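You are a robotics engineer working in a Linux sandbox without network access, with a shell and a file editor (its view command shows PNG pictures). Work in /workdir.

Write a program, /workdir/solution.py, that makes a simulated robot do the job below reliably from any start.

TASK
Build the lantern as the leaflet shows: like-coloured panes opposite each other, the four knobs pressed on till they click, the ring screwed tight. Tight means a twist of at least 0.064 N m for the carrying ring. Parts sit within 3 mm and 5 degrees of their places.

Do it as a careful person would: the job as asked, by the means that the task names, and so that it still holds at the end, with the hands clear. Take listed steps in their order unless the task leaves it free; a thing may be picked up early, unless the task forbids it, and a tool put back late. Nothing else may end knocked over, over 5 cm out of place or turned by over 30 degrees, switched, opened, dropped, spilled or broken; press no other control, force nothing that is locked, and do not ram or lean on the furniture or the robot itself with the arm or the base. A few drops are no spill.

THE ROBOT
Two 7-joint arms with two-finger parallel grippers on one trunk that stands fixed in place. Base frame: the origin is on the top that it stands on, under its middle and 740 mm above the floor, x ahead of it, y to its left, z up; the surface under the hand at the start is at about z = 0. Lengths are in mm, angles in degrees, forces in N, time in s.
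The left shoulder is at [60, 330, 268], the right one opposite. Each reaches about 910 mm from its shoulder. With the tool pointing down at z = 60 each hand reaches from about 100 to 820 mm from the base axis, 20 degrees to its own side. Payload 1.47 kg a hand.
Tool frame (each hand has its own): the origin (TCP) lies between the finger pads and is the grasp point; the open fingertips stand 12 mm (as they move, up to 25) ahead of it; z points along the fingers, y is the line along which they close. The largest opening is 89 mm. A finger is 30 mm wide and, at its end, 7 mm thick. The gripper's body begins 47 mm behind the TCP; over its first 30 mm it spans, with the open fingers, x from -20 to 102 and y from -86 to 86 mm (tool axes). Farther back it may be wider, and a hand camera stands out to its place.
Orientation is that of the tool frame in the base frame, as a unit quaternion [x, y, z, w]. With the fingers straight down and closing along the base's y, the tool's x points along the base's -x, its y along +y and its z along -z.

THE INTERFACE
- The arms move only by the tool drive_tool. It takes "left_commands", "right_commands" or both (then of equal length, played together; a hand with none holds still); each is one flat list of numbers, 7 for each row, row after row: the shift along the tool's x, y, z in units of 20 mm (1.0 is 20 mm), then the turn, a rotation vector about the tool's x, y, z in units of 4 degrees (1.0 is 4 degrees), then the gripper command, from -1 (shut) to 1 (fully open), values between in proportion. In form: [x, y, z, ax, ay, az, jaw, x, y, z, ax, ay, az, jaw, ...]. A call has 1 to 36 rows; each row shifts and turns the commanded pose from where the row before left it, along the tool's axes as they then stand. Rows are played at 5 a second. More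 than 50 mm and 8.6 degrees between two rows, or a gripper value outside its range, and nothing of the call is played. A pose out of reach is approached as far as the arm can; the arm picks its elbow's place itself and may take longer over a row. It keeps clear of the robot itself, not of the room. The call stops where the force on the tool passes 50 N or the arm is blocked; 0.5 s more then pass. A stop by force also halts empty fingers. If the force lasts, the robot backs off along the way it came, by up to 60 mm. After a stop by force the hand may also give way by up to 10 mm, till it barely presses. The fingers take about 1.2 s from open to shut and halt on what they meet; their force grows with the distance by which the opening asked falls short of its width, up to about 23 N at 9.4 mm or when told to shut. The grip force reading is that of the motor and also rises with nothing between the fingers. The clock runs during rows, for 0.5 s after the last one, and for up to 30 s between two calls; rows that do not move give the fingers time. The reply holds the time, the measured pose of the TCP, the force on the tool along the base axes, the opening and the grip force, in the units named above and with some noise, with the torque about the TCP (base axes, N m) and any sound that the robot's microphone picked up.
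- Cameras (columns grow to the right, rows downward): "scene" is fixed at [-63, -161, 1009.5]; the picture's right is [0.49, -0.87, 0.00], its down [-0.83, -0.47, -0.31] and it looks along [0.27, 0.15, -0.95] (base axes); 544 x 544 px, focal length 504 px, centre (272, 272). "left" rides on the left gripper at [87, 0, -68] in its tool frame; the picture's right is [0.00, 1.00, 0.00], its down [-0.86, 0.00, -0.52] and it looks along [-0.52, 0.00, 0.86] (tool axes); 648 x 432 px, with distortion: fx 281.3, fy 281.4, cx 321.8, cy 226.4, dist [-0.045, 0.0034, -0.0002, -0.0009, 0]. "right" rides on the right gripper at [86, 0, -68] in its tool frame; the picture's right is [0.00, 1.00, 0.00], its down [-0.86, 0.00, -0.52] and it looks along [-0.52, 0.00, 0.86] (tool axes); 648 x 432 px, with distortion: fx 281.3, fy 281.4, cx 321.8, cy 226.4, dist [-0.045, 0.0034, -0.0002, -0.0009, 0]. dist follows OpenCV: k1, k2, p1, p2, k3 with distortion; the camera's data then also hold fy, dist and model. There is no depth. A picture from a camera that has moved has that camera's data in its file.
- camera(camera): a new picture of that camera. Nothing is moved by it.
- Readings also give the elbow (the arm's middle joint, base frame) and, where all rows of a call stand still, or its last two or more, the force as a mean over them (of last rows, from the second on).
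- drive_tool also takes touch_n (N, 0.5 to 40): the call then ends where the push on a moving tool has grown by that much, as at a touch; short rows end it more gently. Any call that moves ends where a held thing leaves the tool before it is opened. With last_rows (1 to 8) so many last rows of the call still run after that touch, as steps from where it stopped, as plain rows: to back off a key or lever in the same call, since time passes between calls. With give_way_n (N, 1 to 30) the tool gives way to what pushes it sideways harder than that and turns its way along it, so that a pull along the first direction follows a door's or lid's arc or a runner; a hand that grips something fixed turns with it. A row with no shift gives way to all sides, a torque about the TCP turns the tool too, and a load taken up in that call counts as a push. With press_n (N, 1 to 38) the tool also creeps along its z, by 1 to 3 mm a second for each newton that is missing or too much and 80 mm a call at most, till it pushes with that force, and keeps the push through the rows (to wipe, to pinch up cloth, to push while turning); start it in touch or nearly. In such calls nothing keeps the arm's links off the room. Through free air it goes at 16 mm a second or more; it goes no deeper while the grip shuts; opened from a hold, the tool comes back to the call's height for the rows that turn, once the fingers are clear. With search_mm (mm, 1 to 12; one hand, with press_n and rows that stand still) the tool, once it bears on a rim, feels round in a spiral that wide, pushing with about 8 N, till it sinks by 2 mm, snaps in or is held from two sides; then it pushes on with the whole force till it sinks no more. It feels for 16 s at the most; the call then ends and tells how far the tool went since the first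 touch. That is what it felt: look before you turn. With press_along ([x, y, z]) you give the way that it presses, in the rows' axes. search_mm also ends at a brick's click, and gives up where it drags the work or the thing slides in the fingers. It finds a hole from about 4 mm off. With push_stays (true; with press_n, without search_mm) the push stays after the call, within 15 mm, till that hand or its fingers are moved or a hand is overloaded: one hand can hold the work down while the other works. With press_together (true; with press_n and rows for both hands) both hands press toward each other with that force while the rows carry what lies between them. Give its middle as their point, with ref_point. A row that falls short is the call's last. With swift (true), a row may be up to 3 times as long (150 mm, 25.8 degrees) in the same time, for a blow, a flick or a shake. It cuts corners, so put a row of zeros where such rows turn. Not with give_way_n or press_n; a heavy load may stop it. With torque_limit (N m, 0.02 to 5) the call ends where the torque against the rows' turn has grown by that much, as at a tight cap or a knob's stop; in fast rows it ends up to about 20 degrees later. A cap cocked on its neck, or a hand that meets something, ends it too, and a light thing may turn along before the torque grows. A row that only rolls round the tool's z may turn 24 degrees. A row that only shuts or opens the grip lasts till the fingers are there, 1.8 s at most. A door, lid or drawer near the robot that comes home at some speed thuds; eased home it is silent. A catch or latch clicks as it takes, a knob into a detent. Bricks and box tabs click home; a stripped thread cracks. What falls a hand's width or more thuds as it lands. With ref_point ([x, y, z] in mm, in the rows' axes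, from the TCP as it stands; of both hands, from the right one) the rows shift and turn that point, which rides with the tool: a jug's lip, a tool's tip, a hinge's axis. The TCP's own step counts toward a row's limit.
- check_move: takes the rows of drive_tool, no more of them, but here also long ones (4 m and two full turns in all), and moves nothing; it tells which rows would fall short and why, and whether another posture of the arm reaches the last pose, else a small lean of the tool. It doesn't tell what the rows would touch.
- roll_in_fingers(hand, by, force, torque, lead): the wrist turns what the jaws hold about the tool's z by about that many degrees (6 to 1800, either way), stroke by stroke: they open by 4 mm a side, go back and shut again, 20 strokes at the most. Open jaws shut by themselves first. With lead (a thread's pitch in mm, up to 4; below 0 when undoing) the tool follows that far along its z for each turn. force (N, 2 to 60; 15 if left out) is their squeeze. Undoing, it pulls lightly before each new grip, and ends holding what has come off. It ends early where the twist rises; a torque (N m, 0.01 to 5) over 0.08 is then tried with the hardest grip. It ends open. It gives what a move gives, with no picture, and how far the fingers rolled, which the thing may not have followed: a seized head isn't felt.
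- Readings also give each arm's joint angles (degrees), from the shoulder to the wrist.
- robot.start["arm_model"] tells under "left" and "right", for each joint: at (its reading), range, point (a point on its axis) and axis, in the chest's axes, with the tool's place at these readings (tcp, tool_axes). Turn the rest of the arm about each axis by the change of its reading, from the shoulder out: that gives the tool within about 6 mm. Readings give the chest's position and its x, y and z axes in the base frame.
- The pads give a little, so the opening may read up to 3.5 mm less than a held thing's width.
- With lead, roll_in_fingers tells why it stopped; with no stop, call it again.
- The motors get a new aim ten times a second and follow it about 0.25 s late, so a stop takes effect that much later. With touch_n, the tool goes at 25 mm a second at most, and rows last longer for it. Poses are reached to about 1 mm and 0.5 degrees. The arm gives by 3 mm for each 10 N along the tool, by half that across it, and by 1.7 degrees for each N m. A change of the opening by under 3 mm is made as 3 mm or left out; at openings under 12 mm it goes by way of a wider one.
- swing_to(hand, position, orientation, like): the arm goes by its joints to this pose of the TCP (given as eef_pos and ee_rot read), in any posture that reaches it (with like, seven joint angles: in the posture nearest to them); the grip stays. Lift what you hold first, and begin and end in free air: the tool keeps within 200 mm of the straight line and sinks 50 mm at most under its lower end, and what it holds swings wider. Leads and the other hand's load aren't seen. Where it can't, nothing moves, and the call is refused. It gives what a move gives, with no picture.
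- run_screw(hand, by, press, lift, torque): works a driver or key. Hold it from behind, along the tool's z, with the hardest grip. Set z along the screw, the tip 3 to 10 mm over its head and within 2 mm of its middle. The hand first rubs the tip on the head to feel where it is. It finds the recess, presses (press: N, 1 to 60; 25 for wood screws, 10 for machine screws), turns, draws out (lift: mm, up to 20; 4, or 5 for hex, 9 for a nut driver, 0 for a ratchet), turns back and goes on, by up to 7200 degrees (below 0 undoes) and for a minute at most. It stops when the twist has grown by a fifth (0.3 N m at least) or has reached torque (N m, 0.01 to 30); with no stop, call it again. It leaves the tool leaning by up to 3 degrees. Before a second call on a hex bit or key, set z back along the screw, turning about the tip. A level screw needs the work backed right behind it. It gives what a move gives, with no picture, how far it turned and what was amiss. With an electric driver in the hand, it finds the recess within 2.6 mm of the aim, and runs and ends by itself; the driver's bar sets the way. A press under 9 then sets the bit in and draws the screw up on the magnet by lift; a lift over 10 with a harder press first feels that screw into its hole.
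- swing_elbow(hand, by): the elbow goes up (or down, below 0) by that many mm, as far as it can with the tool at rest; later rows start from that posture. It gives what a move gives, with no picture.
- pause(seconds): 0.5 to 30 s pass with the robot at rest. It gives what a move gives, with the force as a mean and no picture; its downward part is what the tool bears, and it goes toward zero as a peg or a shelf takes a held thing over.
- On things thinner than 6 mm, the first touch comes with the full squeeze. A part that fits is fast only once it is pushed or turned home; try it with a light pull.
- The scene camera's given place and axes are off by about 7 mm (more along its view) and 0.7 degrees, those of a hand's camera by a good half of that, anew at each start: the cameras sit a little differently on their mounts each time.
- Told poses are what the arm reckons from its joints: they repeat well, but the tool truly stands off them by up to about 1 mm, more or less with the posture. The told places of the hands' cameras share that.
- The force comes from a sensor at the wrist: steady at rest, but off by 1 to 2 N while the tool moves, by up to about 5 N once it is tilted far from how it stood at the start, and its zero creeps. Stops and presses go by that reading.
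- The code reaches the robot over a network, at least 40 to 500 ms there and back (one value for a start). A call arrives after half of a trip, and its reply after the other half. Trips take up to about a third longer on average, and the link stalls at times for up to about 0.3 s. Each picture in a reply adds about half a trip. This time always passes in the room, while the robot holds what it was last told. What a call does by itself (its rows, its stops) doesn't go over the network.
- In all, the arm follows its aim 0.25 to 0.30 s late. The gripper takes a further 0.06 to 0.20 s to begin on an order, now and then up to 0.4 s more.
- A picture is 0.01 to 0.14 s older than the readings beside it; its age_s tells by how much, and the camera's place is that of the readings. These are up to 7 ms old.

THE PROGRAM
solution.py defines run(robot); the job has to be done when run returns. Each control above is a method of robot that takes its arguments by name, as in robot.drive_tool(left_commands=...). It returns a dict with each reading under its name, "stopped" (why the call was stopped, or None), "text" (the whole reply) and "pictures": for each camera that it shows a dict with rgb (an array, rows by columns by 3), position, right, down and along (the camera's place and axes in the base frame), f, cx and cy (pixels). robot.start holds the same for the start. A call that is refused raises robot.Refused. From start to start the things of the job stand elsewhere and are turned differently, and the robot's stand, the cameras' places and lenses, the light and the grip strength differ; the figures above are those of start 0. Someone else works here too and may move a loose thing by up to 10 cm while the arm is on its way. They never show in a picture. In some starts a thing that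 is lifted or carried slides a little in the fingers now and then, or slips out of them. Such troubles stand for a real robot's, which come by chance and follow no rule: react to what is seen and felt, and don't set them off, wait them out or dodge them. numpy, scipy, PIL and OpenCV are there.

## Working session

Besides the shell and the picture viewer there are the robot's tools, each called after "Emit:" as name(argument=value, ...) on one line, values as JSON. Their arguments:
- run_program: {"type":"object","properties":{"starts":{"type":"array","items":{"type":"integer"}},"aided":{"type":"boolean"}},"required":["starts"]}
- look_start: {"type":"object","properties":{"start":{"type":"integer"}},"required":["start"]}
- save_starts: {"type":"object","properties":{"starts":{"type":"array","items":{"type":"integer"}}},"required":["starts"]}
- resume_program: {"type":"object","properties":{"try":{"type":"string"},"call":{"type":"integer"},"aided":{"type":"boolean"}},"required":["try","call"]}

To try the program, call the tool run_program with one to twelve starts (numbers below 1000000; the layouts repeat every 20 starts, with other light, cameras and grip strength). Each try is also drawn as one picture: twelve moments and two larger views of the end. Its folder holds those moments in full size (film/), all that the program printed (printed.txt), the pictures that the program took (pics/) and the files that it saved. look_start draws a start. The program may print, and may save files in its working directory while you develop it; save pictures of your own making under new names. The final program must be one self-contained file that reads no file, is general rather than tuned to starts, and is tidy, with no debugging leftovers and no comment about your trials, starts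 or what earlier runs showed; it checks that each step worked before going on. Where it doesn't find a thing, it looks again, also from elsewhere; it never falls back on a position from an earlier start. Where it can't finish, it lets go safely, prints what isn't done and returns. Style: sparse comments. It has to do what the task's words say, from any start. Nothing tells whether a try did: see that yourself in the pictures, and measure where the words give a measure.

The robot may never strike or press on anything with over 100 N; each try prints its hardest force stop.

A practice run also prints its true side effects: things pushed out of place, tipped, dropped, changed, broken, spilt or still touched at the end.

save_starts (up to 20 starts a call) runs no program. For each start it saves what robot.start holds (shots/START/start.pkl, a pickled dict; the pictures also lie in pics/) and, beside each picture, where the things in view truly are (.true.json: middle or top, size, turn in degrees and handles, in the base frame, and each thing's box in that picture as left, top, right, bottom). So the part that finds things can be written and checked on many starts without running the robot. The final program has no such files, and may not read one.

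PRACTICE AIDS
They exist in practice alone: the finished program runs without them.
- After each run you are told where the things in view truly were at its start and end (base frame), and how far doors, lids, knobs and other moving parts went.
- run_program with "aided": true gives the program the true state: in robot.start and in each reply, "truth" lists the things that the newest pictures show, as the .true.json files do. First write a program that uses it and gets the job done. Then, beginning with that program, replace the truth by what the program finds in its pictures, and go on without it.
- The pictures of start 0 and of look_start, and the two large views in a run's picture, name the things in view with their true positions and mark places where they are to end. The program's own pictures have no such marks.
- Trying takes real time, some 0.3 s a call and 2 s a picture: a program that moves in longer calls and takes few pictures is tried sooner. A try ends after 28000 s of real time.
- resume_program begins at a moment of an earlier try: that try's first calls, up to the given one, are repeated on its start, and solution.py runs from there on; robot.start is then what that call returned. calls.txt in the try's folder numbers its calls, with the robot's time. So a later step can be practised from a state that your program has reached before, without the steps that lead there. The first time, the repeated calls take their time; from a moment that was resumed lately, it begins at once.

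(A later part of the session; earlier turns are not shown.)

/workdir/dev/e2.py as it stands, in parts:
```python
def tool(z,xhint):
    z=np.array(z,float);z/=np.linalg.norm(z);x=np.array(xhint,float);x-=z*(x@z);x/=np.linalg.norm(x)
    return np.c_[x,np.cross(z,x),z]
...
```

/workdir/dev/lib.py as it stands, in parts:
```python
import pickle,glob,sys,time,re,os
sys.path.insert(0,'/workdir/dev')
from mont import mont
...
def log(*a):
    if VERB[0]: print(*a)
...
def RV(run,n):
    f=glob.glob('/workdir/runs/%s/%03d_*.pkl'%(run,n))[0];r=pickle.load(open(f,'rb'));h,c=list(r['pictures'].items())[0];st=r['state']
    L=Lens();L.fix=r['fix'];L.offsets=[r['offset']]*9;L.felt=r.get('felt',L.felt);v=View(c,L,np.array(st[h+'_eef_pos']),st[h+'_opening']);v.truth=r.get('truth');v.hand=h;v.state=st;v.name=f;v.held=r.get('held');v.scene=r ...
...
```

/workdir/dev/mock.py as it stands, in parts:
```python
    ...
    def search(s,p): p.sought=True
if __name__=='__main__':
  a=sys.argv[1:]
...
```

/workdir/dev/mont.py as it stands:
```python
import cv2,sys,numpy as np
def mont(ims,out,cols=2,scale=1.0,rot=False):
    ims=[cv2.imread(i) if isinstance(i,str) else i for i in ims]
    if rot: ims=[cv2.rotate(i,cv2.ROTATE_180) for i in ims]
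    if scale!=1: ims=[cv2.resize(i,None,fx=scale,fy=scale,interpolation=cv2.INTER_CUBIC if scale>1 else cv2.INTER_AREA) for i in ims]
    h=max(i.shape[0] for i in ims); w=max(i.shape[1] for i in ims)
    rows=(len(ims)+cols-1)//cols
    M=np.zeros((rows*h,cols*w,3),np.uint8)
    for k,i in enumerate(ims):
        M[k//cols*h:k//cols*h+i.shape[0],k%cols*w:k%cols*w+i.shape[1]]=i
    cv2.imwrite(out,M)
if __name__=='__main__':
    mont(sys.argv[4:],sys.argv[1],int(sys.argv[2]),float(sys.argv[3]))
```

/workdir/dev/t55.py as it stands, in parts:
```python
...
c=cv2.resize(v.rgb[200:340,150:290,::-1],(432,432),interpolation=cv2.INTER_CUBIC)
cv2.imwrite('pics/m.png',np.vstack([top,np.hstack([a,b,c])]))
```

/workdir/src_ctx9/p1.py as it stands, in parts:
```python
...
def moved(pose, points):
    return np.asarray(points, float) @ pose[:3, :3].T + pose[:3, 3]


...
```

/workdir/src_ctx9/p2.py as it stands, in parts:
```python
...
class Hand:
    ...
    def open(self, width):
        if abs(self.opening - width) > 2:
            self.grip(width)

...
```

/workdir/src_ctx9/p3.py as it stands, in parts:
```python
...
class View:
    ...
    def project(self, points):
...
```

Emit:
run_program(starts=[14,15,18,19,20,21,25,117], aided=true)

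```text
start 14: the program ran to its end; ended at 429 s after 239 calls; force stops 0; side effects: none; picture: runs/023_start14/film.png
truly, at the start (base frame, mm): lantern plinth middle [168.0, 66.0, 34.0], turned 113.0 degrees; copper oil burner middle [384.0, 81.0, 28.0], turned -122.0 degrees; grooved post middle [351.0, 316.0, 78.0], turned -90.0 degrees; red jali pane middle [321.0, -167.0, 63.0], turned 0.0 degrees; grooved post middle [351.0, 266.0, 78.0], turned -90.0 degrees; green jali pane middle [321.0, -267.0, 63.0], turned 0.0 degrees; grooved post middle [351.0, 216.0, 78.0], turned -90.0 degrees; red jali pane middle [321.0, -217.0, 63.0], turned 0.0 degrees; grooved post middle [351.0, 166.0, 78.0], turned -90.0 degrees; green jali pane middle [321.0, -317.0, 63.0], turned 0.0 degrees; domed lantern roof middle [231.0, 246.0, 53.0], turned -90.0 degrees; acorn knob middle [212.0, -337.0, 20.0], turned 146.0 degrees; acorn knob middle [395.0, -285.0, 20.0], turned 98.0 degrees; acorn knob middle [143.0, -240.0, 8.0], turned -166.0 degrees; acorn knob middle [270.0, -117.0, 20.0], turned 160.0 degrees; carrying ring middle [360.0, -10.0, 18.0], turned 30.0 degrees
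truly, at the end (base frame, mm): lantern plinth middle [260.0, 37.0, 34.0], turned 90.0 degrees; copper oil burner middle [384.0, 81.0, 28.0], turned -122.0 degrees; grooved post middle [351.0, 316.0, 78.0], turned -90.0 degrees; red jali pane middle [316.0, -171.0, 34.0], turned 0.0 degrees; grooved post middle [349.0, 260.0, 94.0], turned -84.0 degrees; green jali pane middle [321.0, -267.0, 63.0], turned 0.0 degrees; grooved post middle [351.0, 216.0, 78.0], turned -90.0 degrees; red jali pane middle [321.0, -222.0, 62.0], turned 0.0 degrees; grooved post middle [306.0, 210.0, 19.0], turned 177.0 degrees; green jali pane middle [325.0, -370.0, 20.0], turned 0.0 degrees; domed lantern roof middle [231.0, 246.0, 53.0], turned -90.0 degrees; acorn knob middle [212.0, -337.0, 20.0], turned 147.0 degrees; acorn knob middle [395.0, -285.0, 20.0], turned 98.0 degrees; acorn knob middle [143.0, -240.0, 8.0], turned -166.0 degrees; acorn knob middle [270.0, -117.0, 20.0], turned 160.0 degrees; carrying ring middle [360.0, -10.0, 18.0], turned 30.0 degrees

start 15: the program ran to its end; ended at 518 s after 266 calls; force stops 0; side effects: none; picture: runs/023_start15/film.png
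truly, at the start (base frame, mm): lantern plinth middle [241.0, -4.0, 34.0], turned -90.0 degrees; copper oil burner middle [434.0, -80.0, 18.0], turned 111.0 degrees; grooved post middle [351.0, 316.0, 78.0], turned -90.0 degrees; red jali pane middle [321.0, -167.0, 63.0], turned 0.0 degrees; grooved post middle [351.0, 266.0, 78.0], turned -90.0 degrees; green jali pane middle [321.0, -267.0, 63.0], turned 0.0 degrees; grooved post middle [351.0, 216.0, 78.0], turned -90.0 degrees; red jali pane middle [321.0, -217.0, 63.0], turned 0.0 degrees; grooved post middle [351.0, 166.0, 78.0], turned -90.0 degrees; green jali pane middle [321.0, -317.0, 63.0], turned 0.0 degrees; domed lantern roof middle [231.0, 246.0, 53.0], turned -90.0 degrees; acorn knob middle [168.0, -154.0, 20.0], turned -147.0 degrees; acorn knob middle [223.0, 101.0, 20.0], turned -145.0 degrees; acorn knob middle [173.0, -352.0, 20.0], turned -60.0 degrees; acorn knob middle [202.0, -264.0, 20.0], turned 88.0 degrees; carrying ring middle [410.0, -148.0, 13.0], turned 139.0 degrees
truly, at the end (base frame, mm): lantern plinth middle [280.0, -23.0, 34.0], turned -90.0 degrees; copper oil burner middle [434.0, -80.0, 18.0], turned 111.0 degrees; grooved post middle [351.0, 316.0, 78.0], turned -91.0 degrees; red jali pane middle [319.0, -131.0, 30.0], turned 0.0 degrees; grooved post middle [351.0, 266.0, 78.0], turned -90.0 degrees; green jali pane middle [321.0, -267.0, 63.0], turned 0.0 degrees; grooved post middle [351.0, 191.0, 84.0], turned -90.0 degrees; red jali pane middle [321.0, -217.0, 63.0], turned 0.0 degrees; grooved post middle [351.0, 161.0, 78.0], turned -90.0 degrees; green jali pane middle [319.0, -366.0, 21.0], turned -1.0 degrees; domed lantern roof middle [231.0, 246.0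, 53.0], turned -90.0 degrees; acorn knob middle [168.0, -154.0, 20.0], turned -147.0 degrees; acorn knob middle [223.0, 101.0, 20.0], turned -145.0 degrees; acorn knob middle [173.0, -352.0, 20.0], turned -60.0 degrees; acorn knob middle [202.0, -264.0, 20.0], turned 88.0 degrees; carrying ring middle [410.0, -148.0, 13.0], turned 139.0 degrees

start 18: the program ran to its end; ended at 355 s after 240 calls; force stops 0; side effects: none; picture: runs/023_start18/film.png
truly, at the start (base frame, mm): lantern plinth middle [306.0, 141.0, 34.0], turned -97.0 degrees; copper oil burner middle [479.0, -171.0, 19.0], turned -81.0 degrees; grooved post middle [401.0, 366.0, 78.0], turned -90.0 degrees; red jali pane middle [371.0, -117.0, 63.0], turned 0.0 degrees; grooved post middle [401.0, 316.0, 78.0], turned -90.0 degrees; green jali pane middle [371.0, -217.0, 63.0], turned 0.0 degrees; grooved post middle [401.0, 266.0, 78.0], turned -90.0 degrees; red jali pane middle [371.0, -167.0, 63.0], turned 0.0 degrees; grooved post middle [401.0, 216.0, 78.0], turned -90.0 degrees; green jali pane middle [371.0, -267.0, 63.0], turned 0.0 degrees; domed lantern roof middle [281.0, 296.0, 53.0], turned -90.0 degrees; acorn knob middle [183.0, -107.0, 8.0], turned -137.0 degrees; acorn knob middle [272.0, -15.0, 20.0], turned -24.0 degrees; acorn knob middle [183.0, -74.0, 8.0], turned 162.0 degrees; acorn knob middle [230.0, -144.0, 20.0], turned -33.0 degrees; carrying ring middle [455.0, 221.0, 14.0], turned 41.0 degrees
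truly, at the end (base frame, mm): lantern plinth middle [333.0, 501.0, 52.0], turned 148.0 degrees; copper oil burner middle [479.0, -171.0, 19.0], turned -81.0 degrees; red jali pane middle [368.0, -147.0, 68.0], turned 0.0 degrees; grooved post middle [402.0, 410.0, 28.0], turned 90.0 degrees; green jali pane middle [375.0, -222.0, 34.0], turned 0.0 degrees; grooved post middle [401.0, 265.0, 78.0], turned -89.0 degrees; red jali pane middle [371.0, -174.0, 62.0], turned 0.0 degrees; green jali pane middle [371.0, -274.0, 62.0], turned 0.0 degrees; domed lantern roof middle [278.0, 294.0, 53.0], turned -88.0 degrees; acorn knob middle [183.0, -107.0, 8.0], turned -137.0 degrees; acorn knob middle [183.0, -74.0, 8.0], turned 162.0 degrees; acorn knob middle [231.0, -145.0, 20.0], turned -29.0 degrees

start 19: the program ran to its end; ended at 447 s after 298 calls; force stops 0; side effects: none; picture: runs/023_start19/film.png
truly, at the start (base frame, mm): lantern plinth middle [218.0, 174.0, 34.0], turned 7.0 degrees; copper oil burner middle [478.0, 171.0, 18.0], turned 42.0 degrees; grooved post middle [401.0, 416.0, 78.0], turned -90.0 degrees; red jali pane middle [371.0, -67.0, 63.0], turned 0.0 degrees; grooved post middle [401.0, 366.0, 78.0], turned -90.0 degrees; green jali pane middle [371.0, -167.0, 63.0], turned 0.0 degrees; grooved post middle [401.0, 316.0, 78.0], turned -90.0 degrees; red jali pane middle [371.0, -117.0, 63.0], turned 0.0 degrees; grooved post middle [401.0, 266.0, 78.0], turned -90.0 degrees; green jali pane middle [371.0, -217.0, 63.0], turned 0.0 degrees; domed lantern roof middle [281.0, 346.0, 53.0], turned -90.0 degrees; acorn knob middle [212.0, -244.0, 20.0], turned 137.0 degrees; acorn knob middle [438.0, -254.0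, 20.0], turned -96.0 degrees; acorn knob middle [166.0, 24.0, 8.0], turned 9.0 degrees; acorn knob middle [308.0, 65.0, 20.0], turned -104.0 degrees; carrying ring middle [462.0, -99.0, 13.0], turned 55.0 degrees
truly, at the end (base frame, mm): lantern plinth middle [301.0, 157.0, 34.0], turned 0.0 degrees; copper oil burner middle [478.0, 171.0, 18.0], turned 42.0 degrees; grooved post middle [462.0, 371.0, 16.0], turned -149.0 degrees; red jali pane middle [371.0, -67.0, 63.0], turned 0.0 degrees; grooved post middle [401.0, 366.0, 78.0], turned -90.0 degrees; green jali pane middle [375.0, -170.0, 34.0], turned 1.0 degrees; grooved post middle [401.0, 316.0, 78.0], turned -90.0 degrees; red jali pane middle [370.0, -162.0, 37.0], turned 3.0 degrees; grooved post middle [400.0, 202.0, 29.0], turned 90.0 degrees; green jali pane middle [371.0, -222.0, 62.0], turned 0.0 degrees; domed lantern roof middle [281.0, 346.0, 53.0], turned -90.0 degrees; acorn knob middle [212.0, -244.0, 20.0], turned 137.0 degrees; acorn knob middle [438.0, -254.0, 20.0], turned -96.0 degrees; acorn knob middle [166.0, 24.0, 8.0], turned 9.0 degrees; acorn knob middle [308.0, 65.0, 20.0], turned -104.0 degrees; carrying ring middle [462.0, -99.0, 13.0], turned 55.0 degrees

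start 20: the program ran to its end; ended at 445 s after 249 calls; force stops 0; side effects: none; picture: runs/023_start20/film.png
truly, at the start (base frame, mm): lantern plinth middle [205.0, 35.0, 34.0], turned -179.0 degrees; copper oil burner middle [431.0, 267.0, 19.0], turned -70.0 degrees; grooved post middle [351.0, 416.0, 78.0], turned -90.0 degrees; red jali pane middle [321.0, -67.0, 63.0], turned 0.0 degrees; grooved post middle [351.0, 366.0, 78.0], turned -90.0 degrees; green jali pane middle [321.0, -167.0, 63.0], turned 0.0 degrees; grooved post middle [351.0, 316.0, 78.0], turned -90.0 degrees; red jali pane middle [321.0, -117.0, 63.0], turned 0.0 degrees; grooved post middle [351.0, 266.0, 78.0], turned -90.0 degrees; green jali pane middle [321.0, -217.0, 63.0], turned 0.0 degrees; domed lantern roof middle [231.0, 346.0, 53.0], turned -90.0 degrees; acorn knob middle [411.0, -235.0, 10.0], turned -8.0 degrees; acorn knob middle [143.0, -276.0, 8.0], turned -167.0 degrees; acorn knob middle [238.0, -132.0, 20.0], turned -138.0 degrees; acorn knob middle [345.0, -284.0, 8.0], turned 120.0 degrees; carrying ring middle [327.0, 167.0, 18.0], turned -89.0 degrees
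truly, at the end (base frame, mm): lantern plinth middle [293.0, 55.0, 34.0], turned -180.0 degrees; copper oil burner middle [431.0, 267.0, 19.0], turned -70.0 degrees; grooved post middle [386.0, 499.0, 13.0], turned 90.0 degrees; red jali pane middle [322.0, -22.0, 46.0], turned -1.0 degrees; grooved post middle [351.0, 366.0, 78.0], turned -90.0 degrees; green jali pane middle [321.0, -173.0, 62.0], turned 0.0 degrees; grooved post middle [416.0, 310.0, 21.0], turned -96.0 degrees; red jali pane middle [321.0, -120.0, 34.0], turned 0.0 degrees; grooved post middle [351.0, 266.0, 78.0], turned -90.0 degrees; green jali pane middle [321.0, -217.0, 63.0], turned 0.0 degrees; domed lantern roof middle [231.0, 346.0, 53.0], turned -90.0 degrees; acorn knob middle [412.0, -235.0, 10.0], turned -13.0 degrees; acorn knob middle [143.0, -276.0, 8.0], turned -167.0 degrees; acorn knob middle [238.0, -132.0, 20.0], turned -138.0 degrees; acorn knob middle [345.0, -284.0, 8.0], turned 120.0 degrees; carrying ring middle [327.0, 167.0, 18.0], turned -89.0 degrees

start 21: the program ran to its end; ended at 458 s after 301 calls; force stops 0; side effects: none; picture: runs/023_start21/film.png
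truly, at the start (base frame, mm): lantern plinth middle [226.0, 157.0, 34.0], turned 46.0 degrees; copper oil burner middle [398.0, 159.0, 28.0], turned -170.0 degrees; grooved post middle [393.0, 470.0, 78.0], turned -89.0 degrees; red jali pane middle [372.0, -14.0, 63.0], turned 1.0 degrees; grooved post middle [394.0, 420.0, 78.0], turned -89.0 degrees; green jali pane middle [374.0, -114.0, 63.0], turned 1.0 degrees; grooved post middle [395.0, 370.0, 78.0], turned -89.0 degrees; red jali pane middle [373.0, -64.0, 63.0], turned 1.0 degrees; grooved post middle [396.0, 320.0, 78.0], turned -89.0 degrees; green jali pane middle [375.0, -164.0, 63.0], turned 1.0 degrees; domed lantern roof middle [274.0, 398.0, 53.0], turned -89.0 degrees; acorn knob middle [285.0, -111.0, 20.0], turned 146.0 degrees; acorn knob middle [249.0, -13.0, 20.0], turned 153.0 degrees; acorn knob middle [303.0, 14.0, 20.0], turned -160.0 degrees; acorn knob middle [298.0, -226.0, 8.0], turned -47.0 degrees; carrying ring middle [339.0, 303.0, 18.0], turned -147.0 degrees
truly, at the end (base frame, mm): lantern plinth middle [289.0, 137.0, 34.0], turned 91.0 degrees; copper oil burner middle [398.0, 159.0, 28.0], turned -170.0 degrees; grooved post middle [457.0, 471.0, 21.0], turned -89.0 degrees; red jali pane middle [375.0, 27.0, 27.0], turned 4.0 degrees; grooved post middle [394.0, 420.0, 78.0], turned -89.0 degrees; green jali pane middle [379.0, -146.0, 71.0], turned 1.0 degrees; grooved post middle [395.0, 370.0, 78.0], turned -89.0 degrees; red jali pane middle [373.0, -63.0, 63.0], turned 1.0 degrees; grooved post middle [464.0, 324.0, 20.0], turned 70.0 degrees; green jali pane middle [376.0, -169.0, 62.0], turned 1.0 degrees; domed lantern roof middle [274.0, 398.0, 53.0],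 turned -89.0 degrees; acorn knob middle [285.0, -110.0, 20.0], turned 146.0 degrees; acorn knob middle [249.0, -13.0, 20.0], turned 153.0 degrees; acorn knob middle [303.0, 14.0, 20.0], turned -160.0 degrees; acorn knob middle [298.0, -226.0, 8.0], turned -47.0 degrees; carrying ring middle [339.0, 303.0, 18.0], turned -147.0 degrees

start 25: the program ran to its end; ended at 554 s after 301 calls; force stops 0; side effects: none; picture: runs/023_start25/film.png
truly, at the start (base frame, mm): lantern plinth middle [238.0, -8.0, 34.0], turned -89.0 degrees; copper oil burner middle [421.0, 190.0, 19.0], turned -82.0 degrees; grooved post middle [340.0, 315.0, 78.0], turned -89.0 degrees; red jali pane middle [323.0, -169.0, 63.0], turned 1.0 degrees; grooved post middle [341.0, 265.0, 78.0], turned -89.0 degrees; green jali pane middle [325.0, -269.0, 63.0], turned 1.0 degrees; grooved post middle [343.0, 215.0, 78.0], turned -89.0 degrees; red jali pane middle [324.0, -219.0, 63.0], turned 1.0 degrees; grooved post middle [344.0, 165.0, 78.0], turned -89.0 degrees; green jali pane middle [327.0, -319.0, 63.0], turned 1.0 degrees; domed lantern roof middle [222.0, 242.0, 53.0], turned -89.0 degrees; acorn knob middle [184.0, -99.0, 20.0], turned 117.0 degrees; acorn knob middle [218.0, 96.0, 20.0], turned -102.0 degrees; acorn knob middle [249.0, -141.0, 20.0], turned 119.0 degrees; acorn knob middle [267.0, -355.0, 20.0], turned -136.0 degrees; carrying ring middle [282.0, 118.0, 18.0], turned 133.0 degrees
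truly, at the end (base frame, mm): lantern plinth middle [306.0, -12.0, 34.0], turned -87.0 degrees; copper oil burner middle [421.0, 190.0, 19.0], turned -82.0 degrees; grooved post middle [340.0, 315.0, 78.0], turned -89.0 degrees; red jali pane middle [322.0, -167.0, 62.0], turned 1.0 degrees; grooved post middle [342.0, 265.0, 78.0], turned -89.0 degrees; green jali pane middle [325.0, -268.0, 63.0], turned 1.0 degrees; grooved post middle [349.0, 209.0, 94.0], turned -88.0 degrees; red jali pane middle [323.0, -190.0, 72.0], turned 1.0 degrees; grooved post middle [338.0, 157.0, 94.0], turned -88.0 degrees; green jali pane middle [327.0, -318.0, 63.0], turned 1.0 degrees; domed lantern roof middle [222.0, 242.0, 53.0], turned -89.0 degrees; acorn knob middle [184.0, -98.0, 20.0], turned 117.0 degrees; acorn knob middle [218.0, 96.0, 20.0], turned -102.0 degrees; acorn knob middle [249.0, -140.0, 20.0], turned 119.0 degrees; acorn knob middle [267.0, -355.0, 20.0], turned -136.0 degrees; carrying ring middle [282.0, 118.0, 18.0], turned 133.0 degrees

start 117: the program ran to its end; ended at 383 s after 236 calls; force stops 0; side effects: none; picture: runs/023_start117/film.png
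truly, at the start (base frame, mm): lantern plinth middle [182.0, 49.0, 34.0], turned 57.0 degrees; copper oil burner middle [338.0, 117.0, 28.0], turned 153.0 degrees; grooved post middle [352.0, 325.0, 78.0], turned -89.0 degrees; red jali pane middle [327.0, -159.0, 63.0], turned 1.0 degrees; grooved post middle [353.0, 275.0, 78.0], turned -89.0 degrees; green jali pane middle [328.0, -259.0, 63.0], turned 1.0 degrees; grooved post middle [353.0, 225.0, 78.0], turned -89.0 degrees; red jali pane middle [327.0, -209.0, 63.0], turned 1.0 degrees; grooved post middle [354.0, 175.0, 78.0], turned -89.0 degrees; green jali pane middle [328.0, -309.0, 63.0], turned 1.0 degrees; domed lantern roof middle [233.0, 254.0, 53.0], turned -89.0 degrees; acorn knob middle [176.0, -153.0, 20.0], turned -103.0 degrees; acorn knob middle [276.0, -339.0, 20.0], turned 175.0 degrees; acorn knob middle [191.0, -68.0, 20.0], turned -120.0 degrees; acorn knob middle [392.0, -337.0, 20.0], turned -167.0 degrees; carrying ring middle [406.0, 194.0, 15.0], turned -104.0 degrees
truly, at the end (base frame, mm): lantern plinth middle [297.0, -29.0, 34.0], turned 90.0 degrees; copper oil burner middle [338.0, 117.0, 28.0], turned 153.0 degrees; grooved post middle [344.0, 394.0, 21.0], turned 94.0 degrees; red jali pane middle [327.0, -157.0, 62.0], turned 1.0 degrees; grooved post middle [353.0, 275.0, 78.0], turned -89.0 degrees; grooved post middle [353.0, 225.0, 78.0], turned -89.0 degrees; red jali pane middle [327.0, -175.0, 73.0], turned 1.0 degrees; grooved post middle [386.0, 230.0, 19.0], turned -13.0 degrees; green jali pane middle [328.0, -308.0, 63.0], turned 1.0 degrees; domed lantern roof middle [233.0, 254.0, 53.0], turned -89.0 degrees; acorn knob middle [276.0, -339.0, 20.0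], turned 175.0 degrees; acorn knob middle [191.0, -68.0, 20.0], turned -120.0 degrees; acorn knob middle [392.0, -337.0, 20.0], turned -167.0 degrees; carrying ring middle [409.0, 193.0, 14.0], turned -104.0 degrees
```

```bash
cd /workdir; for s in 14 15 18 19 20 21 25 117; do echo == $s; grep -E "^TRIAL|^SEARCHED|^AFTER|FAILED" runs/023_start$s/log.txt | cut -c1-90 | paste -sd' ' | sed 's/TRIAL/\nTRIAL/g'; done; grep -h "search_mm" runs/023_start*/log.txt | sed 's/.*search_mm//' | cut -c1-220 | sed -E 's/[0-9]+\.[0-9]+/N/g' | sort | uniq -c
```

```text
== 14

TRIAL 2.2 0 short 16.6 SEARCHED short 9.3 [-5.5 -1.1] [ 0.1 -0.2  0.2] AFTER 5 [-0.1  0.4 -2.1]
== 15

TRIAL 2.2 0 short 10.2 AFTER 1 [-0.7  0.2 -0.3] 
TRIAL 2.2 90 short 16.1 SEARCHED short -0.3 [-1.  -0.5] [0.1 1.  1.6] AFTER 1 [-0.5 -0.9 -0.2] 
TRIAL 3 200 short 15.7 SEARCHED short -1.0 [0.  1.4] [-0.4  0.8  1.9] AFTER 1 [-0.6 -0.4 -1.4] 
TRIAL 3.5 300 short 14.8 SEARCHED short 13.0 [-1.1  2.6] [-5.7  2.9  7.5] AFTER 3 [-0.  -0.7 -2.7] 
TRIAL 4.5 66.67877775509186 short 13.2 SEARCHED short 11.6 [-3.7  1.8] [ 1.8 -0.4  7.2] AFTER 3 [-0.6 -0.3 -4.1]
== 18

TRIAL 2.2 0 short 15.7 SEARCHED short -0.6 [-1.4 -0.2] [ 0.  -0.4  1.1] AFTER 1 [-0.1 -0.1 -1.1] 
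TRIAL 2.2 90 short 15.4 SEARCHED short -1.5 [-0.8 -1.4] [-0.3  0.4  1.6] AFTER 2 [-0.1 -0.4 -1.8] 
TRIAL 3 200 short 12.6 SEARCHED short -3.1 [ 1.  -9.6] [ 4.5 -4.   7.9] AFTER 7 [-0.2 -1.9 -2.3] FAILED the post slipped
== 19
FAILED the fingers missed the plinth 
TRIAL 2.2 0 short 10.1 AFTER 1 [-0.2 -1.6 -0.8] 
TRIAL 2.2 90 short 15.7 SEARCHED short -1.1 [-1.5 -1.4] [-1.1 -1.5  2.1] AFTER 1 [ 0.  -0.5 -1.2] 
TRIAL 3 200 short 14.8 SEARCHED short -2.3 [-2.3  1.3] [ 0.1 -1.3  1.5] AFTER 1 [ 0.5 -0.6 -2.9] 
TRIAL 3.5 300 short 13.7 SEARCHED short -3.7 [-0.1  0.7] [-0.3 -0.7  1.9] AFTER 0 [ 0.3 -0.6 -4.2] 
TRIAL 4.5 352.5672066981401 short 12.2 SEARCHED short 10.6 [ 9.6 -8.9] [1.2 0.2 7.8] AFTER 1 [-0.2 -1.2 -5.1]
== 20

TRIAL 2.2 0 short 14.4 SEARCHED short -1.6 [6.6 4.7] [0.7 6.2 6.9] AFTER 2 [-0.  -0.2 -2.1] 
TRIAL 2.2 90 short 14.0 SEARCHED short 12.0 [6.5 4. ] [-1.   1.   8.9] AFTER 4 [-0.   0.8 -3.4]
== 21
FAILED the plinth slipped 
TRIAL 2.2 0 short 15.4 SEARCHED short 13.2 [5.1 3.8] [-1.6 -4.5  8. ] AFTER 1 [-1.   0.4 -2.9] 
TRIAL 2.2 90 short 13.3 SEARCHED short -3.2 [-1. -0.] [-0.6  0.3  2.3] AFTER 1 [-1.6  0.7 -2.7] 
TRIAL 3 200 short 12.7 SEARCHED short -4.9 [-0.5  0.5] [-0.9  0.8  2. ] AFTER 1 [-1.7  0.3 -4.4] 
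TRIAL 3.5 300 short 10.7 SEARCHED short -6.4 [1.2 0.3] [-0.1 -0.1  1.9] AFTER 1 [-1.5  0.4 -6. ] 
TRIAL 4.5 294.6592863714036 short 9.6 AFTER 0 [-1.6  0.3 -6.3]
== 25

TRIAL 2.2 0 short 15.7 SEARCHED short -1.2 [-3.1 -0.4] [-0.4  0.3  1.6] AFTER 2 [ 1.4 -1.1 -1.1] 
TRIAL 2.2 90 short 14.9 SEARCHED short -1.3 [-3.3  2.3] [ 0.3 -0.3  1.8] AFTER 2 [ 1.2 -0.7 -2.2] 
TRIAL 3 200 short 12.8 SEARCHED short -3.0 [2.3 7.6] [-2.1 -6.8  8. ] AFTER 2 [ 1.  -0.3 -3.2] 
TRIAL 3.5 300 short 13.1 SEARCHED short -4.2 [2.3 5.3] [0.4 0.7 2.3] AFTER 2 [ 0.5 -0.7 -4.2] 
TRIAL 4.5 69.0915661285155 short 11.6 SEARCHED short -4.1 [2.6 6.6] [ 0.5 -0.4  2.5] AFTER 2 [ 0.6 -0.9 -5.1]
== 117
FAILED the plinth slipped 
TRIAL 2.2 0 short 15.6 SEARCHED short 12.7 [ 2.4 -4.7] [-6.6  3.1  8.5] AFTER 4 [ 0.2  1.6 -3.6] FAILED the fingers meet something on the way to the pane
      1 ': 5} the left tool went since the first touch: [-N, -N, -N]
      1 ': 5} the left tool went since the first touch: [-N, -N, -N] stopped in row 3 (left hand): it sank and bears again, or is held from two sides
      2 ': 5} the left tool went since the first touch: [-N, N, -N]
      1 ': 5} the left tool went since the first touch: [-N, N, -N] stopped in row 3 (left hand): it sank and bears again, or is held from two sides
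      1 ': 5} the left tool went since the first touch: [N, -N, -N]
      2 ': 5} the left tool went since the first touch: [N, N, -N]
      1 ': 5} the left tool went since the first touch: [N, N, -N] stopped in row 3 (left hand): it sank and bears again, or is held from two sides
      1 ': 5} the right tool went since the first touch: [-N, -N, -N] stopped in row 3 (right hand): it sank and bears again, or is held from two sides
      1 ': 5} the right tool went since the first touch: [-N, N, -N]
      1 ': 5} the right tool went since the first touch: [-N, N, -N] stopped in row 3 (right hand): it sank and bears again, or is held from two sides
      1 ': 5} the right tool went since the first touch: [N, -N, -N]
      1 ': 5} the right tool went since the first touch: [N, -N, -N] stopped in row 3 (right hand): it sank and bears again, or is held from two sides
      2 ': 8} the left tool went since the first touch: [-N, -N, -N] stopped in row 3 (left hand): it sank and bears again, or is held from two sides
      1 ': 8} the left tool went since the first touch: [-N, N, -N] stopped in row 3 (left hand): it sank and bears again, or is held from two sides
      2 ': 8} the left tool went since the first touch: [N, -N, -N]
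      1 ': 8} the left tool went since the first touch: [N, -N, -N] stopped in row 3 (left hand): it sank and bears again, or is held from two sides
      2 ': 8} the right tool went since the first touch: [-N, N, -N] stopped in row 3 (right hand): it sank and bears again, or is held from two sides
      1 ': 8} the right tool went since the first touch: [N, -N, -N] stopped in row 3 (right hand): it sank and bears again, or is held from two sides
      1 ': 8} the right tool went since the first touch: [N, N, -N] stopped in row 3 (right hand): it sank and bears again, or is held from two sides
```

```bash
cd /workdir; awk '/TRIAL/{f=1} f' runs/023_start18/log.txt | cut -c1-250 | head -40
```

```text
TRIAL 2.2 0 short 15.7
  pic 027_touch
  163.0 l [343.3 156.5 133.2] e [ -0.5  -3.5 -16.5] F [ 0.1 -0.2 -0.2] Tz -0.01 op 14.0 {'press_n': 10, 'search_mm': 5} the left tool went since the first touch: [-0.7, -3.0, -16.5] stopped in row 3 (left hand): it sank and bears again, or is held fr
SEARCHED short -0.6 [-1.4 -0.2] [ 0.  -0.4  1.1]
  165.2 l [342.4 156.7 163.7] e [-0.9  0.2 -0.1] F [ 0.2 -0.1 -1.5] Tz -0.01 op 14.0 
  pic 028_after
AFTER 1 [-0.1 -0.1 -1.1]
  166.3 l [346.5 157.3 156.2] e [ 0.8 -0.6  0.4] F [ 0.2  0.1 -1.5] Tz -0.01 op 14.0 
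  168.0 l [346.6 157.4 149.2] e [ 0.9 -0.5  5.4] F [0.3 0.1 0.2] Tz -0.02 op 14.0 {'touch_n': 4} stopped in row 6 (left hand): touch
TRIAL 2.2 90 short 15.4
  pic 029_touch
  178.2 l [342.1 157.1 132.3] e [ -4.3  -0.5 -16.6] F [-0.1  0.5  0.1] Tz 0.01 op 14.0 {'press_n': 10, 'search_mm': 8} the left tool went since the first touch: [-4.7, -0.1, -16.7] stopped in row 3 (left hand): it sank and bears again, or is held fro
SEARCHED short -1.5 [-0.8 -1.4] [-0.3  0.4  1.6]
  180.4 l [341.9 157.1 163.9] e [-0.2  0.   0.1] F [ 0.6  0.  -1.6] Tz -0.01 op 14.0 
  pic 030_after
AFTER 2 [-0.1 -0.4 -1.8]
  181.5 l [342.8 154.6 155.2] e [ 0.3 -0.5 -0.6] F [ 0.5 -0.2 -1.3] Tz -0.01 op 14.0 
  183.4 l [342.9 154.9 146.4] e [ 0.4 -0.2  2.6] F [ 0.2  0.1 -1.2] Tz -0.01 op 14.0 {'touch_n': 4} stopped in row 6 (left hand): touch
TRIAL 3 200 short 12.6
  pic 031_touch
  201.2 l [333.9 158.9 130.7] e [ -9.    3.6 -16.1] F [ 5.  -4.2  6.6] Tz 0.06 op 14.0 {'press_n': 10, 'search_mm': 5} the left tool went since the first touch: [-9.4, 4.0, -5.6]
SEARCHED short -3.1 [ 1.  -9.6] [ 4.5 -4.   7.9]
  202.4 l [333.5 160.1 130.8] e [-1.3  2.  -3.2] F [ 4.6 -3.3  2. ] Tz 0.08 op 14.0 
  203.4 l [333.8 159.8 130.8] e [-0.5  0.3 -1.4] F [ 4.  -2.1 -1. ] Tz 0.04 op 14.0 
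  204.4 l [333.8 159.7 130.8] e [-0.7  0.3 -0.1] F [ 3.9 -1.8 -0.7] Tz 0.03 op 14.0 
  205.3 l [334.  159.4 130.7] e [-0.5  0.  -0.4] F [ 3.2 -0.8  0.1] Tz 0.01 op 14.0 
  207.5 l [332.2 160.6 158.7] e [-1.8  1.2 -5.1] F [  0.9  -0.1 -12.4] Tz 0.02 op 14.0 
  pic 032_after
AFTER 7 [-0.2 -1.9 -2.3]
  208.5 l [343.1 158.4 182.9] e [-0.4  0.5  1.1] F [ -1.2   0.5 -14.1] Tz -0.05 op 14.0 
 route left cost 0.4 (401.1 365.4 115.9 | yaw 90.0 tilt 179.8 dir -178) [ -6. -26.   0. 133.  -0.  73.  84.]
  210.0 l [345.2 159.5 282.3] e [0.9 0.9 2.6] F [  0.7  -0.2 -14.1] Tz -0.02 op 14.0 
  211.5 l [401.8 366.3 280.4] e [0.7 0.9 0.6] F [ 0.2 -0.8 -7.3] Tz -0.06 op 14.0 {'swing': [-6.0, -26.0, 0.0, 133.0, -0.0, 73.0, 84.0]}
  213.4 l [405.6 368.9 167.8] e [4.5 3.5 3.9] F [ 1.5  3.8 -2.5] Tz -0.02 op 0.0  stopped in row 5 (left hand): the held thing left the tool
FAILED the post slipped
 route left cost 0.8 (371.1 -117.4 96.8 | yaw 0.0 tilt 180.0 dir 91) [55. 13. -0. 95. -0. 72. 55.]
  217.6 l [401.3 364.2 280.1] e [ 0.2 -1.2  0.3] F [ 0.5  0.2 -0.5] Tz -0.02 op 0.0 
  219.7 l [ 371.  -118.3  260.9] e [-0.1 -0.9  0.4] F [ 0.6 -0.1 -0.1] Tz -0.01 op 0.0 {'swing': [55.0, 13.0, -0.0, 95.0, -0.0, 72.0, 55.0]}
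  221.2 l [ 371.3 -118.2  260.8] e [ 0.2 -0.8  0.3] F [ 0.7 -0.1 -0.2] Tz -0.01 op 22.7 
  222.7 l [ 371.5 -117.5  151.7] e [ 0.4 -0.1 -0.1] F [ 0.6 -0.4  0.1] Tz -0.02 op 22.7 
```

```bash
cd /workdir; awk 'NR>=372 && NR<=428' runs/022_start117/log.txt | grep -E "probe|touch|FAILED|press|route|swing" | sed 's/; the commanded.*//; s/stopped in row/row/; s/(left hand)//; s/(right hand)//; s/{.touch_n.: 7}//' | cut -c1-130; cat > dev/t56.py <<'E'
import sys;sys.path.insert(0,'/workdir/dev')
from lib import *
ims=[]
for f in sorted(glob.glob('runs/023_start*/*_touch.pkl')):
    v=RV(f.split('/')[1],int(os.path.basename(f)[:3]))
    u=v.project(moved(v.tool@v.held,[0,0,4])).astype(int)
    im=cv2.resize(v.rgb[u[1]-30:u[1]+24,u[0]-27:u[0]+27,::-1],None,fx=4,fy=4,interpolation=cv2.INTER_CUBIC)
    cv2.putText(im,f[14:21],(2,12),0,.45,(0,255,255),1);ims.append(im)
while len(ims)%6: ims.append(ims[0]*0)
cv2.imwrite('pics/m.png',np.vstack([np.hstack(ims[i:i+6]) for i in range(0,len(ims),6)]))
E
python3 dev/t56.py
```

```text
  probe 1.2 2.0 short by 15.3 [-0.1 -0.2  1.7]
  416.5 l [338.7 -68.3 152.8] e [ 0.4  0.7 -0.1] F [-0.3  0.1 -1.8] Tz -0.01 op 14.1 
  418.3 l [338.4 -68.4 148.8] e [0.1 0.6 5.2] F [-0.4  0.1 -0.3] Tz -0.01 op 14.1  row 5 : touch
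  probe 1.2 -2.0 short by 15.2 [-0.1 -0.2  1.4]
  420.1 l [342.2 -71.1 152.4] e [-0.   0.3 -0.4] F [-0.4  0.4 -1.7] Tz -0.01 op 14.1 
  422.2 l [342.6 -72.5 148.4] e [ 0.4 -1.1  4.8] F [-0.9  0.4  0.1] Tz 0.0 op 14.1  row 5 : touch
  probe -1.1 2.0 short by 14.8 [-0.6  0.1  1.8]
  424.3 l [340.2 -64.3 152.1] e [-0.1  1.5 -0.3] F [-0.1  0.3 -1.7] Tz -0.01 op 14.1 
  426.2 l [340.6 -65.6 148.8] e [0.3 0.2 5.2] F [-0.7  0.1  0. ] Tz -0.01 op 14.1  row 5 : touch
  probe 4.4 0.0 short by 15.2 [-0.4 -0.2  1.7]
  428.3 l [339.9 -73.7 153.1] e [-0.3  0.9  0.3] F [-0.6  0.4 -1.8] Tz -0.01 op 14.1 
  430.4 l [340.  -74.8 148.2] e [-0.2 -0.2  4.6] F [-0.7  0.5  0.1] Tz 0.0 op 14.1  row 5 : touch
  probe -4.4 0.0 short by 14.6 [-0.4  0.2  1.8]
  432.3 l [337.1 -73.  152.1] e [-0.6  0.7 -0.1] F [-0.1  0.2 -1.7] Tz -0.02 op 14.1 
  434.3 l [337.5 -73.3 148.8] e [-0.2  0.4  5.2] F [-0.3  0.1  0.1] Tz -0.01 op 14.1  row 5 : touch
  probe -3.6 -2.6 short by 15.2 [ 0.  -0.2  1.8]
  436.4 l [342.5 -65.9 152.2] e [-0.4  0.7 -0.6] F [-0.1  0.3 -1.8] Tz -0.01 op 14.1 
  438.2 l [342.2 -66.5 148.7] e [-0.7  0.1  5.1] F [-0.2  0.3 -0.1] Tz -0.01 op 14.1  row 5 : touch
  probe 3.6 2.6 short by 15.1 [0.1 0.  1.6]
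  440.3 l [343.5 -73.2 152.6] e [ 0.7  0.6 -0.1] F [-0.2  0.5 -1.6] Tz -0.02 op 14.1 
  442.3 l [343.7 -73.9 148.5] e [ 0.9 -0.1  4.9] F [-0.4  0.2 -0.2] Tz 0.0 op 14.1  row 5 : touch
  probe -3.6 2.6 short by 14.9 [-0.1 -0.1  1.5]
  444.3 l [337.4 -66.1 152.6] e [-0.3  0.5  0.1] F [-0.3  0.3 -1.5] Tz -0.01 op 14.1 
  446.2 l [337.5 -67.1 148.4] e [-0.2 -0.5  4.8] F [-0.7  0.4  0. ] Tz -0.01 op 14.1  row 5 : touch
  probe 3.6 -2.6 short by 14.8 [-0.4  0.1  1.7]
  448.4 l [344.3 -67.8 152.8] e [-0.1  1.   0.4] F [-0.4  0.4 -1.8] Tz -0.02 op 14.1 
  450.3 l [344.4 -68.9 148.4] e [-0.  -0.1  4.8] F [-0.4  0.2 -0.2] Tz -0.01 op 14.1  row 5 : touch
  probe 1.4 4.2 short by 14.8 [-0.1 -0.1  1.5]
  452.4 l [336.  -70.7 152.2] e [-0.1  0.8 -0.2] F [-0.3  0.5 -1.4] Tz -0.01 op 14.1 
  454.4 l [336.1 -70.7 147.8] e [0.  0.8 4.2] F [-0.3 -0.1  0. ] Tz -0.02 op 14.1  row 5 : touch
  probe -1.4 -4.2 short by 14.2 [ 0.  -0.4  1.7]
  456.5 l [344.3 -71.5 152. ] e [-0.1  0.1  0.2] F [-0.3  0.4 -1.5] Tz -0.01 op 14.1 
  458.7 l [344.1 -72.3 148. ] e [-0.3 -0.7  4.4] F [-0.5  0.6  0. ] Tz -0.01 op 14.1  row 5 : touch
  probe -1.4 4.2 short by 14.4 [-0.2  0.3  1.7]
  460.7 l [336.3 -67.7 152. ] e [ 0.2  1.1 -0. ] F [-0.1  0.5 -1.6] Tz -0.01 op 14.1 
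  462.7 l [336.4 -68.9 147.9] e [ 0.3 -0.1  4.3] F [-0.3  0.4 -0.2] Tz -0.01 op 14.1  row 5 : touch
  probe 1.4 -4.2 short by 14.3 [0.  0.1 1.5]
FAILED the post does not go into its seat
 route left cost 0.9 (341.0 -71.0 133.6 | yaw -0.2 tilt 179.8 dir 3) [ 55.   2.   0. 103.  -0.  75.  55.]
  468.8 l [341.2 -70.9 297.7] e [0.2 0.1 0.1] F [-0.4  0.4 -1.9] Tz -0.02 op 14.1 {'swing': [55.0, 2.0, 0.0, 103.0, -0.0, 75.0, 55
```

View /workdir/pics/m.png

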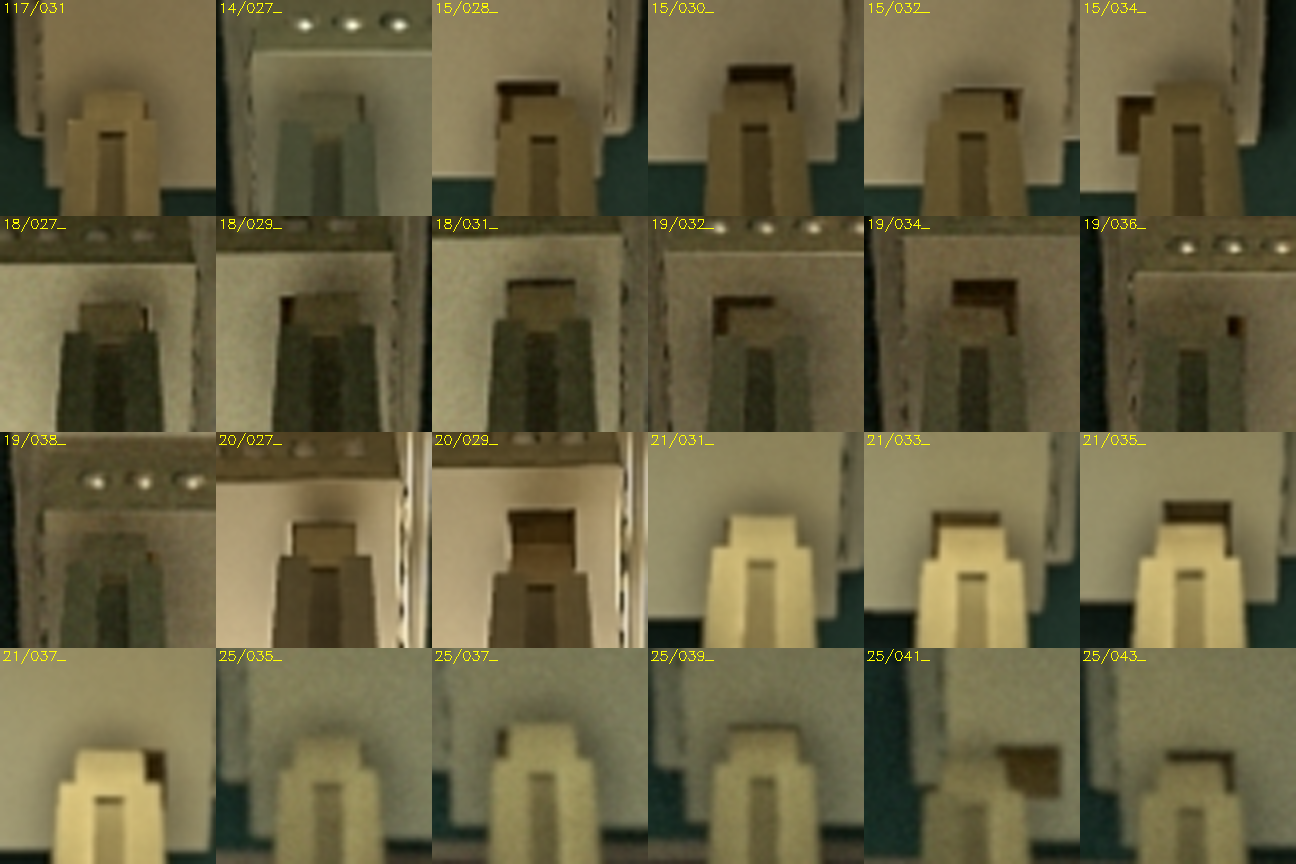

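```bash
cd /workdir; grep -H "^FELL" runs/023_start*/log.txt | sed "s#runs/023_start##; s#/log.txt:FELL##; s/'size': \[[^]]*\], //; s/'name': //; s/'centre': //" | cut -c1-150; cat > dev/t57.py <<'E'
import sys,ast;sys.path.insert(0,'/workdir/dev')
from lib import *
def cases():
    out=[]
    for f in sorted(glob.glob('/workdir/runs/02[34]_start*/log.txt')):
        run=f.split('/')[-2]
        for l in open(f):
            if l.startswith('FELL'):
                _,k,n,t=l.split(' ',3);t=ast.literal_eval(t)
                if t: out.append((run,k,int(n[:3]),t[0]))
    return out
if __name__=='__main__':
    ims=[]
    for run,k,n,t in cases():
        v=RV(run,n+3);u=v.project(np.array(t['centre'])).astype(int)
        im=cv2.copyMakeBorder(v.rgb[:,:,::-1],200,200,200,200,0)[u[1]+200-118:u[1]+200+118,u[0]+200-128:u[0]+200+128].copy()
        cv2.putText(im,'%s %d t%d'%(run[9:],n,t['tilt']),(2,12),0,.45,(0,255,255),1);ims.append(im)
    while len(ims)%5: ims.append(ims[0]*0)
    cv2.imwrite('pics/m.png',np.vstack([np.hstack(ims[i:i+5]) for i in range(0,len(ims),5)]))
E
python3 dev/t57.py
```

```text
117 post 033_view [{'grooved post', [386.0, 230.0, 19.0], 'yaw': -10.0, 'tilt': 90, 'foot_top_z': [12.0, 26.0]}]
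117 pane 037_view [{'red jali pane', [328.0, -180.0, 71.0], 'yaw': 1.0, 'tilt': 34, 'foot_top_z': [32.0, 111.0]}]
117 post 043_view [{'grooved post', [344.0, 394.0, 21.0], 'yaw': 94.0, 'tilt': 108, 'foot_top_z': [-5.0, 47.0]}]
14 post 029_view [{'grooved post', [306.0, 209.0, 19.0], 'yaw': 176.0, 'tilt': 90, 'foot_top_z': [12.0, 26.0]}]
14 pane 034_view [{'red jali pane', [316.0, -171.0, 34.0], 'yaw': 0.0, 'tilt': 90, 'foot_top_z': [32.0, 35.0]}]
14 post 040_view [{'grooved post', [349.0, 260.0, 94.0], 'yaw': -84.0, 'tilt': 0, 'foot_top_z': [32.0, 156.0]}]
14 pane 045_view [{'green jali pane', [325.0, -370.0, 20.0], 'yaw': 0.0, 'tilt': 114, 'foot_top_z': [-1.0, 41.0]}]
15 post 036_view [{'grooved post', [351.0, 191.0, 84.0], 'yaw': -90.0, 'tilt': 26, 'foot_top_z': [25.0, 142.0]}]
15 pane 041_view [{'red jali pane', [319.0, -131.0, 30.0], 'yaw': 0.0, 'tilt': 102, 'foot_top_z': [18.0, 42.0]}]
15 post 047_view [{'grooved post', [351.0, 316.0, 78.0], 'yaw': -91.0, 'tilt': 0, 'foot_top_z': [16.0, 140.0]}]
15 pane 052_view [{'green jali pane', [319.0, -366.0, 21.0], 'yaw': -1.0, 'tilt': 115, 'foot_top_z': [-1.0, 43.0]}]
18 pane 033_view [{'red jali pane', [368.0, -147.0, 68.0], 'yaw': 0.0, 'tilt': 37, 'foot_top_z': [29.0, 108.0]}]
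18 post 039_view [{'grooved post', [421.0, 495.0, 41.0], 'yaw': 148.0, 'tilt': 131, 'foot_top_z': [-5.0, 87.0]}]
18 pane 044_view [{'green jali pane', [375.0, -222.0, 34.0], 'yaw': 0.0, 'tilt': 90, 'foot_top_z': [32.0, 35.0]}]
19 post 040_view [{'grooved post', [400.0, 202.0, 29.0], 'yaw': 90.0, 'tilt': 103, 'foot_top_z': [8.0, 50.0]}]
19 pane 045_view [{'green jali pane', [374.0, -171.0, 34.0], 'yaw': 0.0, 'tilt': 90, 'foot_top_z': [32.0, 35.0]}]
19 post 051_view [{'grooved post', [462.0, 371.0, 16.0], 'yaw': -149.0, 'tilt': 99, 'foot_top_z': [-2.0, 34.0]}]
19 pane 056_view [{'red jali pane', [370.0, -162.0, 37.0], 'yaw': 3.0, 'tilt': 90, 'foot_top_z': [35.0, 39.0]}]
20 post 031_view [{'grooved post', [386.0, 499.0, 13.0], 'yaw': 90.0, 'tilt': 98, 'foot_top_z': [-2.0, 29.0]}]
20 pane 036_view [{'red jali pane', [322.0, -22.0, 46.0], 'yaw': -1.0, 'tilt': 74, 'foot_top_z': [31.0, 60.0]}]
20 post 042_view [{'grooved post', [416.0, 310.0, 21.0], 'yaw': -96.0, 'tilt': 108, 'foot_top_z': [-5.0, 47.0]}]
20 pane 047_view [{'green jali pane', [321.0, -173.0, 62.0], 'yaw': 0.0, 'tilt': 5, 'foot_top_z': [16.0, 109.0]}]
21 post 040_view [{'grooved post', [457.0, 471.0, 21.0], 'yaw': -89.0, 'tilt': 108, 'foot_top_z': [-5.0, 47.0]}]
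21 pane 045_view [{'green jali pane', [379.0, -146.0, 71.0], 'yaw': 1.0, 'tilt': 33, 'foot_top_z': [32.0, 111.0]}]
21 post 051_view [{'grooved post', [463.0, 324.0, 20.0], 'yaw': 70.0, 'tilt': 107, 'foot_top_z': [-5.0, 45.0]}]
21 pane 056_view [{'red jali pane', [375.0, 27.0, 27.0], 'yaw': 4.0, 'tilt': 107, 'foot_top_z': [11.0, 43.0]}]
25 post 045_view [{'grooved post', [338.0, 157.0, 94.0], 'yaw': -88.0, 'tilt': 0, 'foot_top_z': [32.0, 156.0]}]
25 pane 050_view [{'red jali pane', [322.0, -170.0, 63.0], 'yaw': 1.0, 'tilt': 0, 'foot_top_z': [16.0, 109.0]}]
25 post 056_view [{'grooved post', [349.0, 209.0, 94.0], 'yaw': -88.0, 'tilt': 0, 'foot_top_z': [32.0, 156.0]}]
25 pane 061_view [{'red jali pane', [323.0, -190.0, 72.0], 'yaw': 1.0, 'tilt': 33, 'foot_top_z': [32.0, 112.0]}]
```

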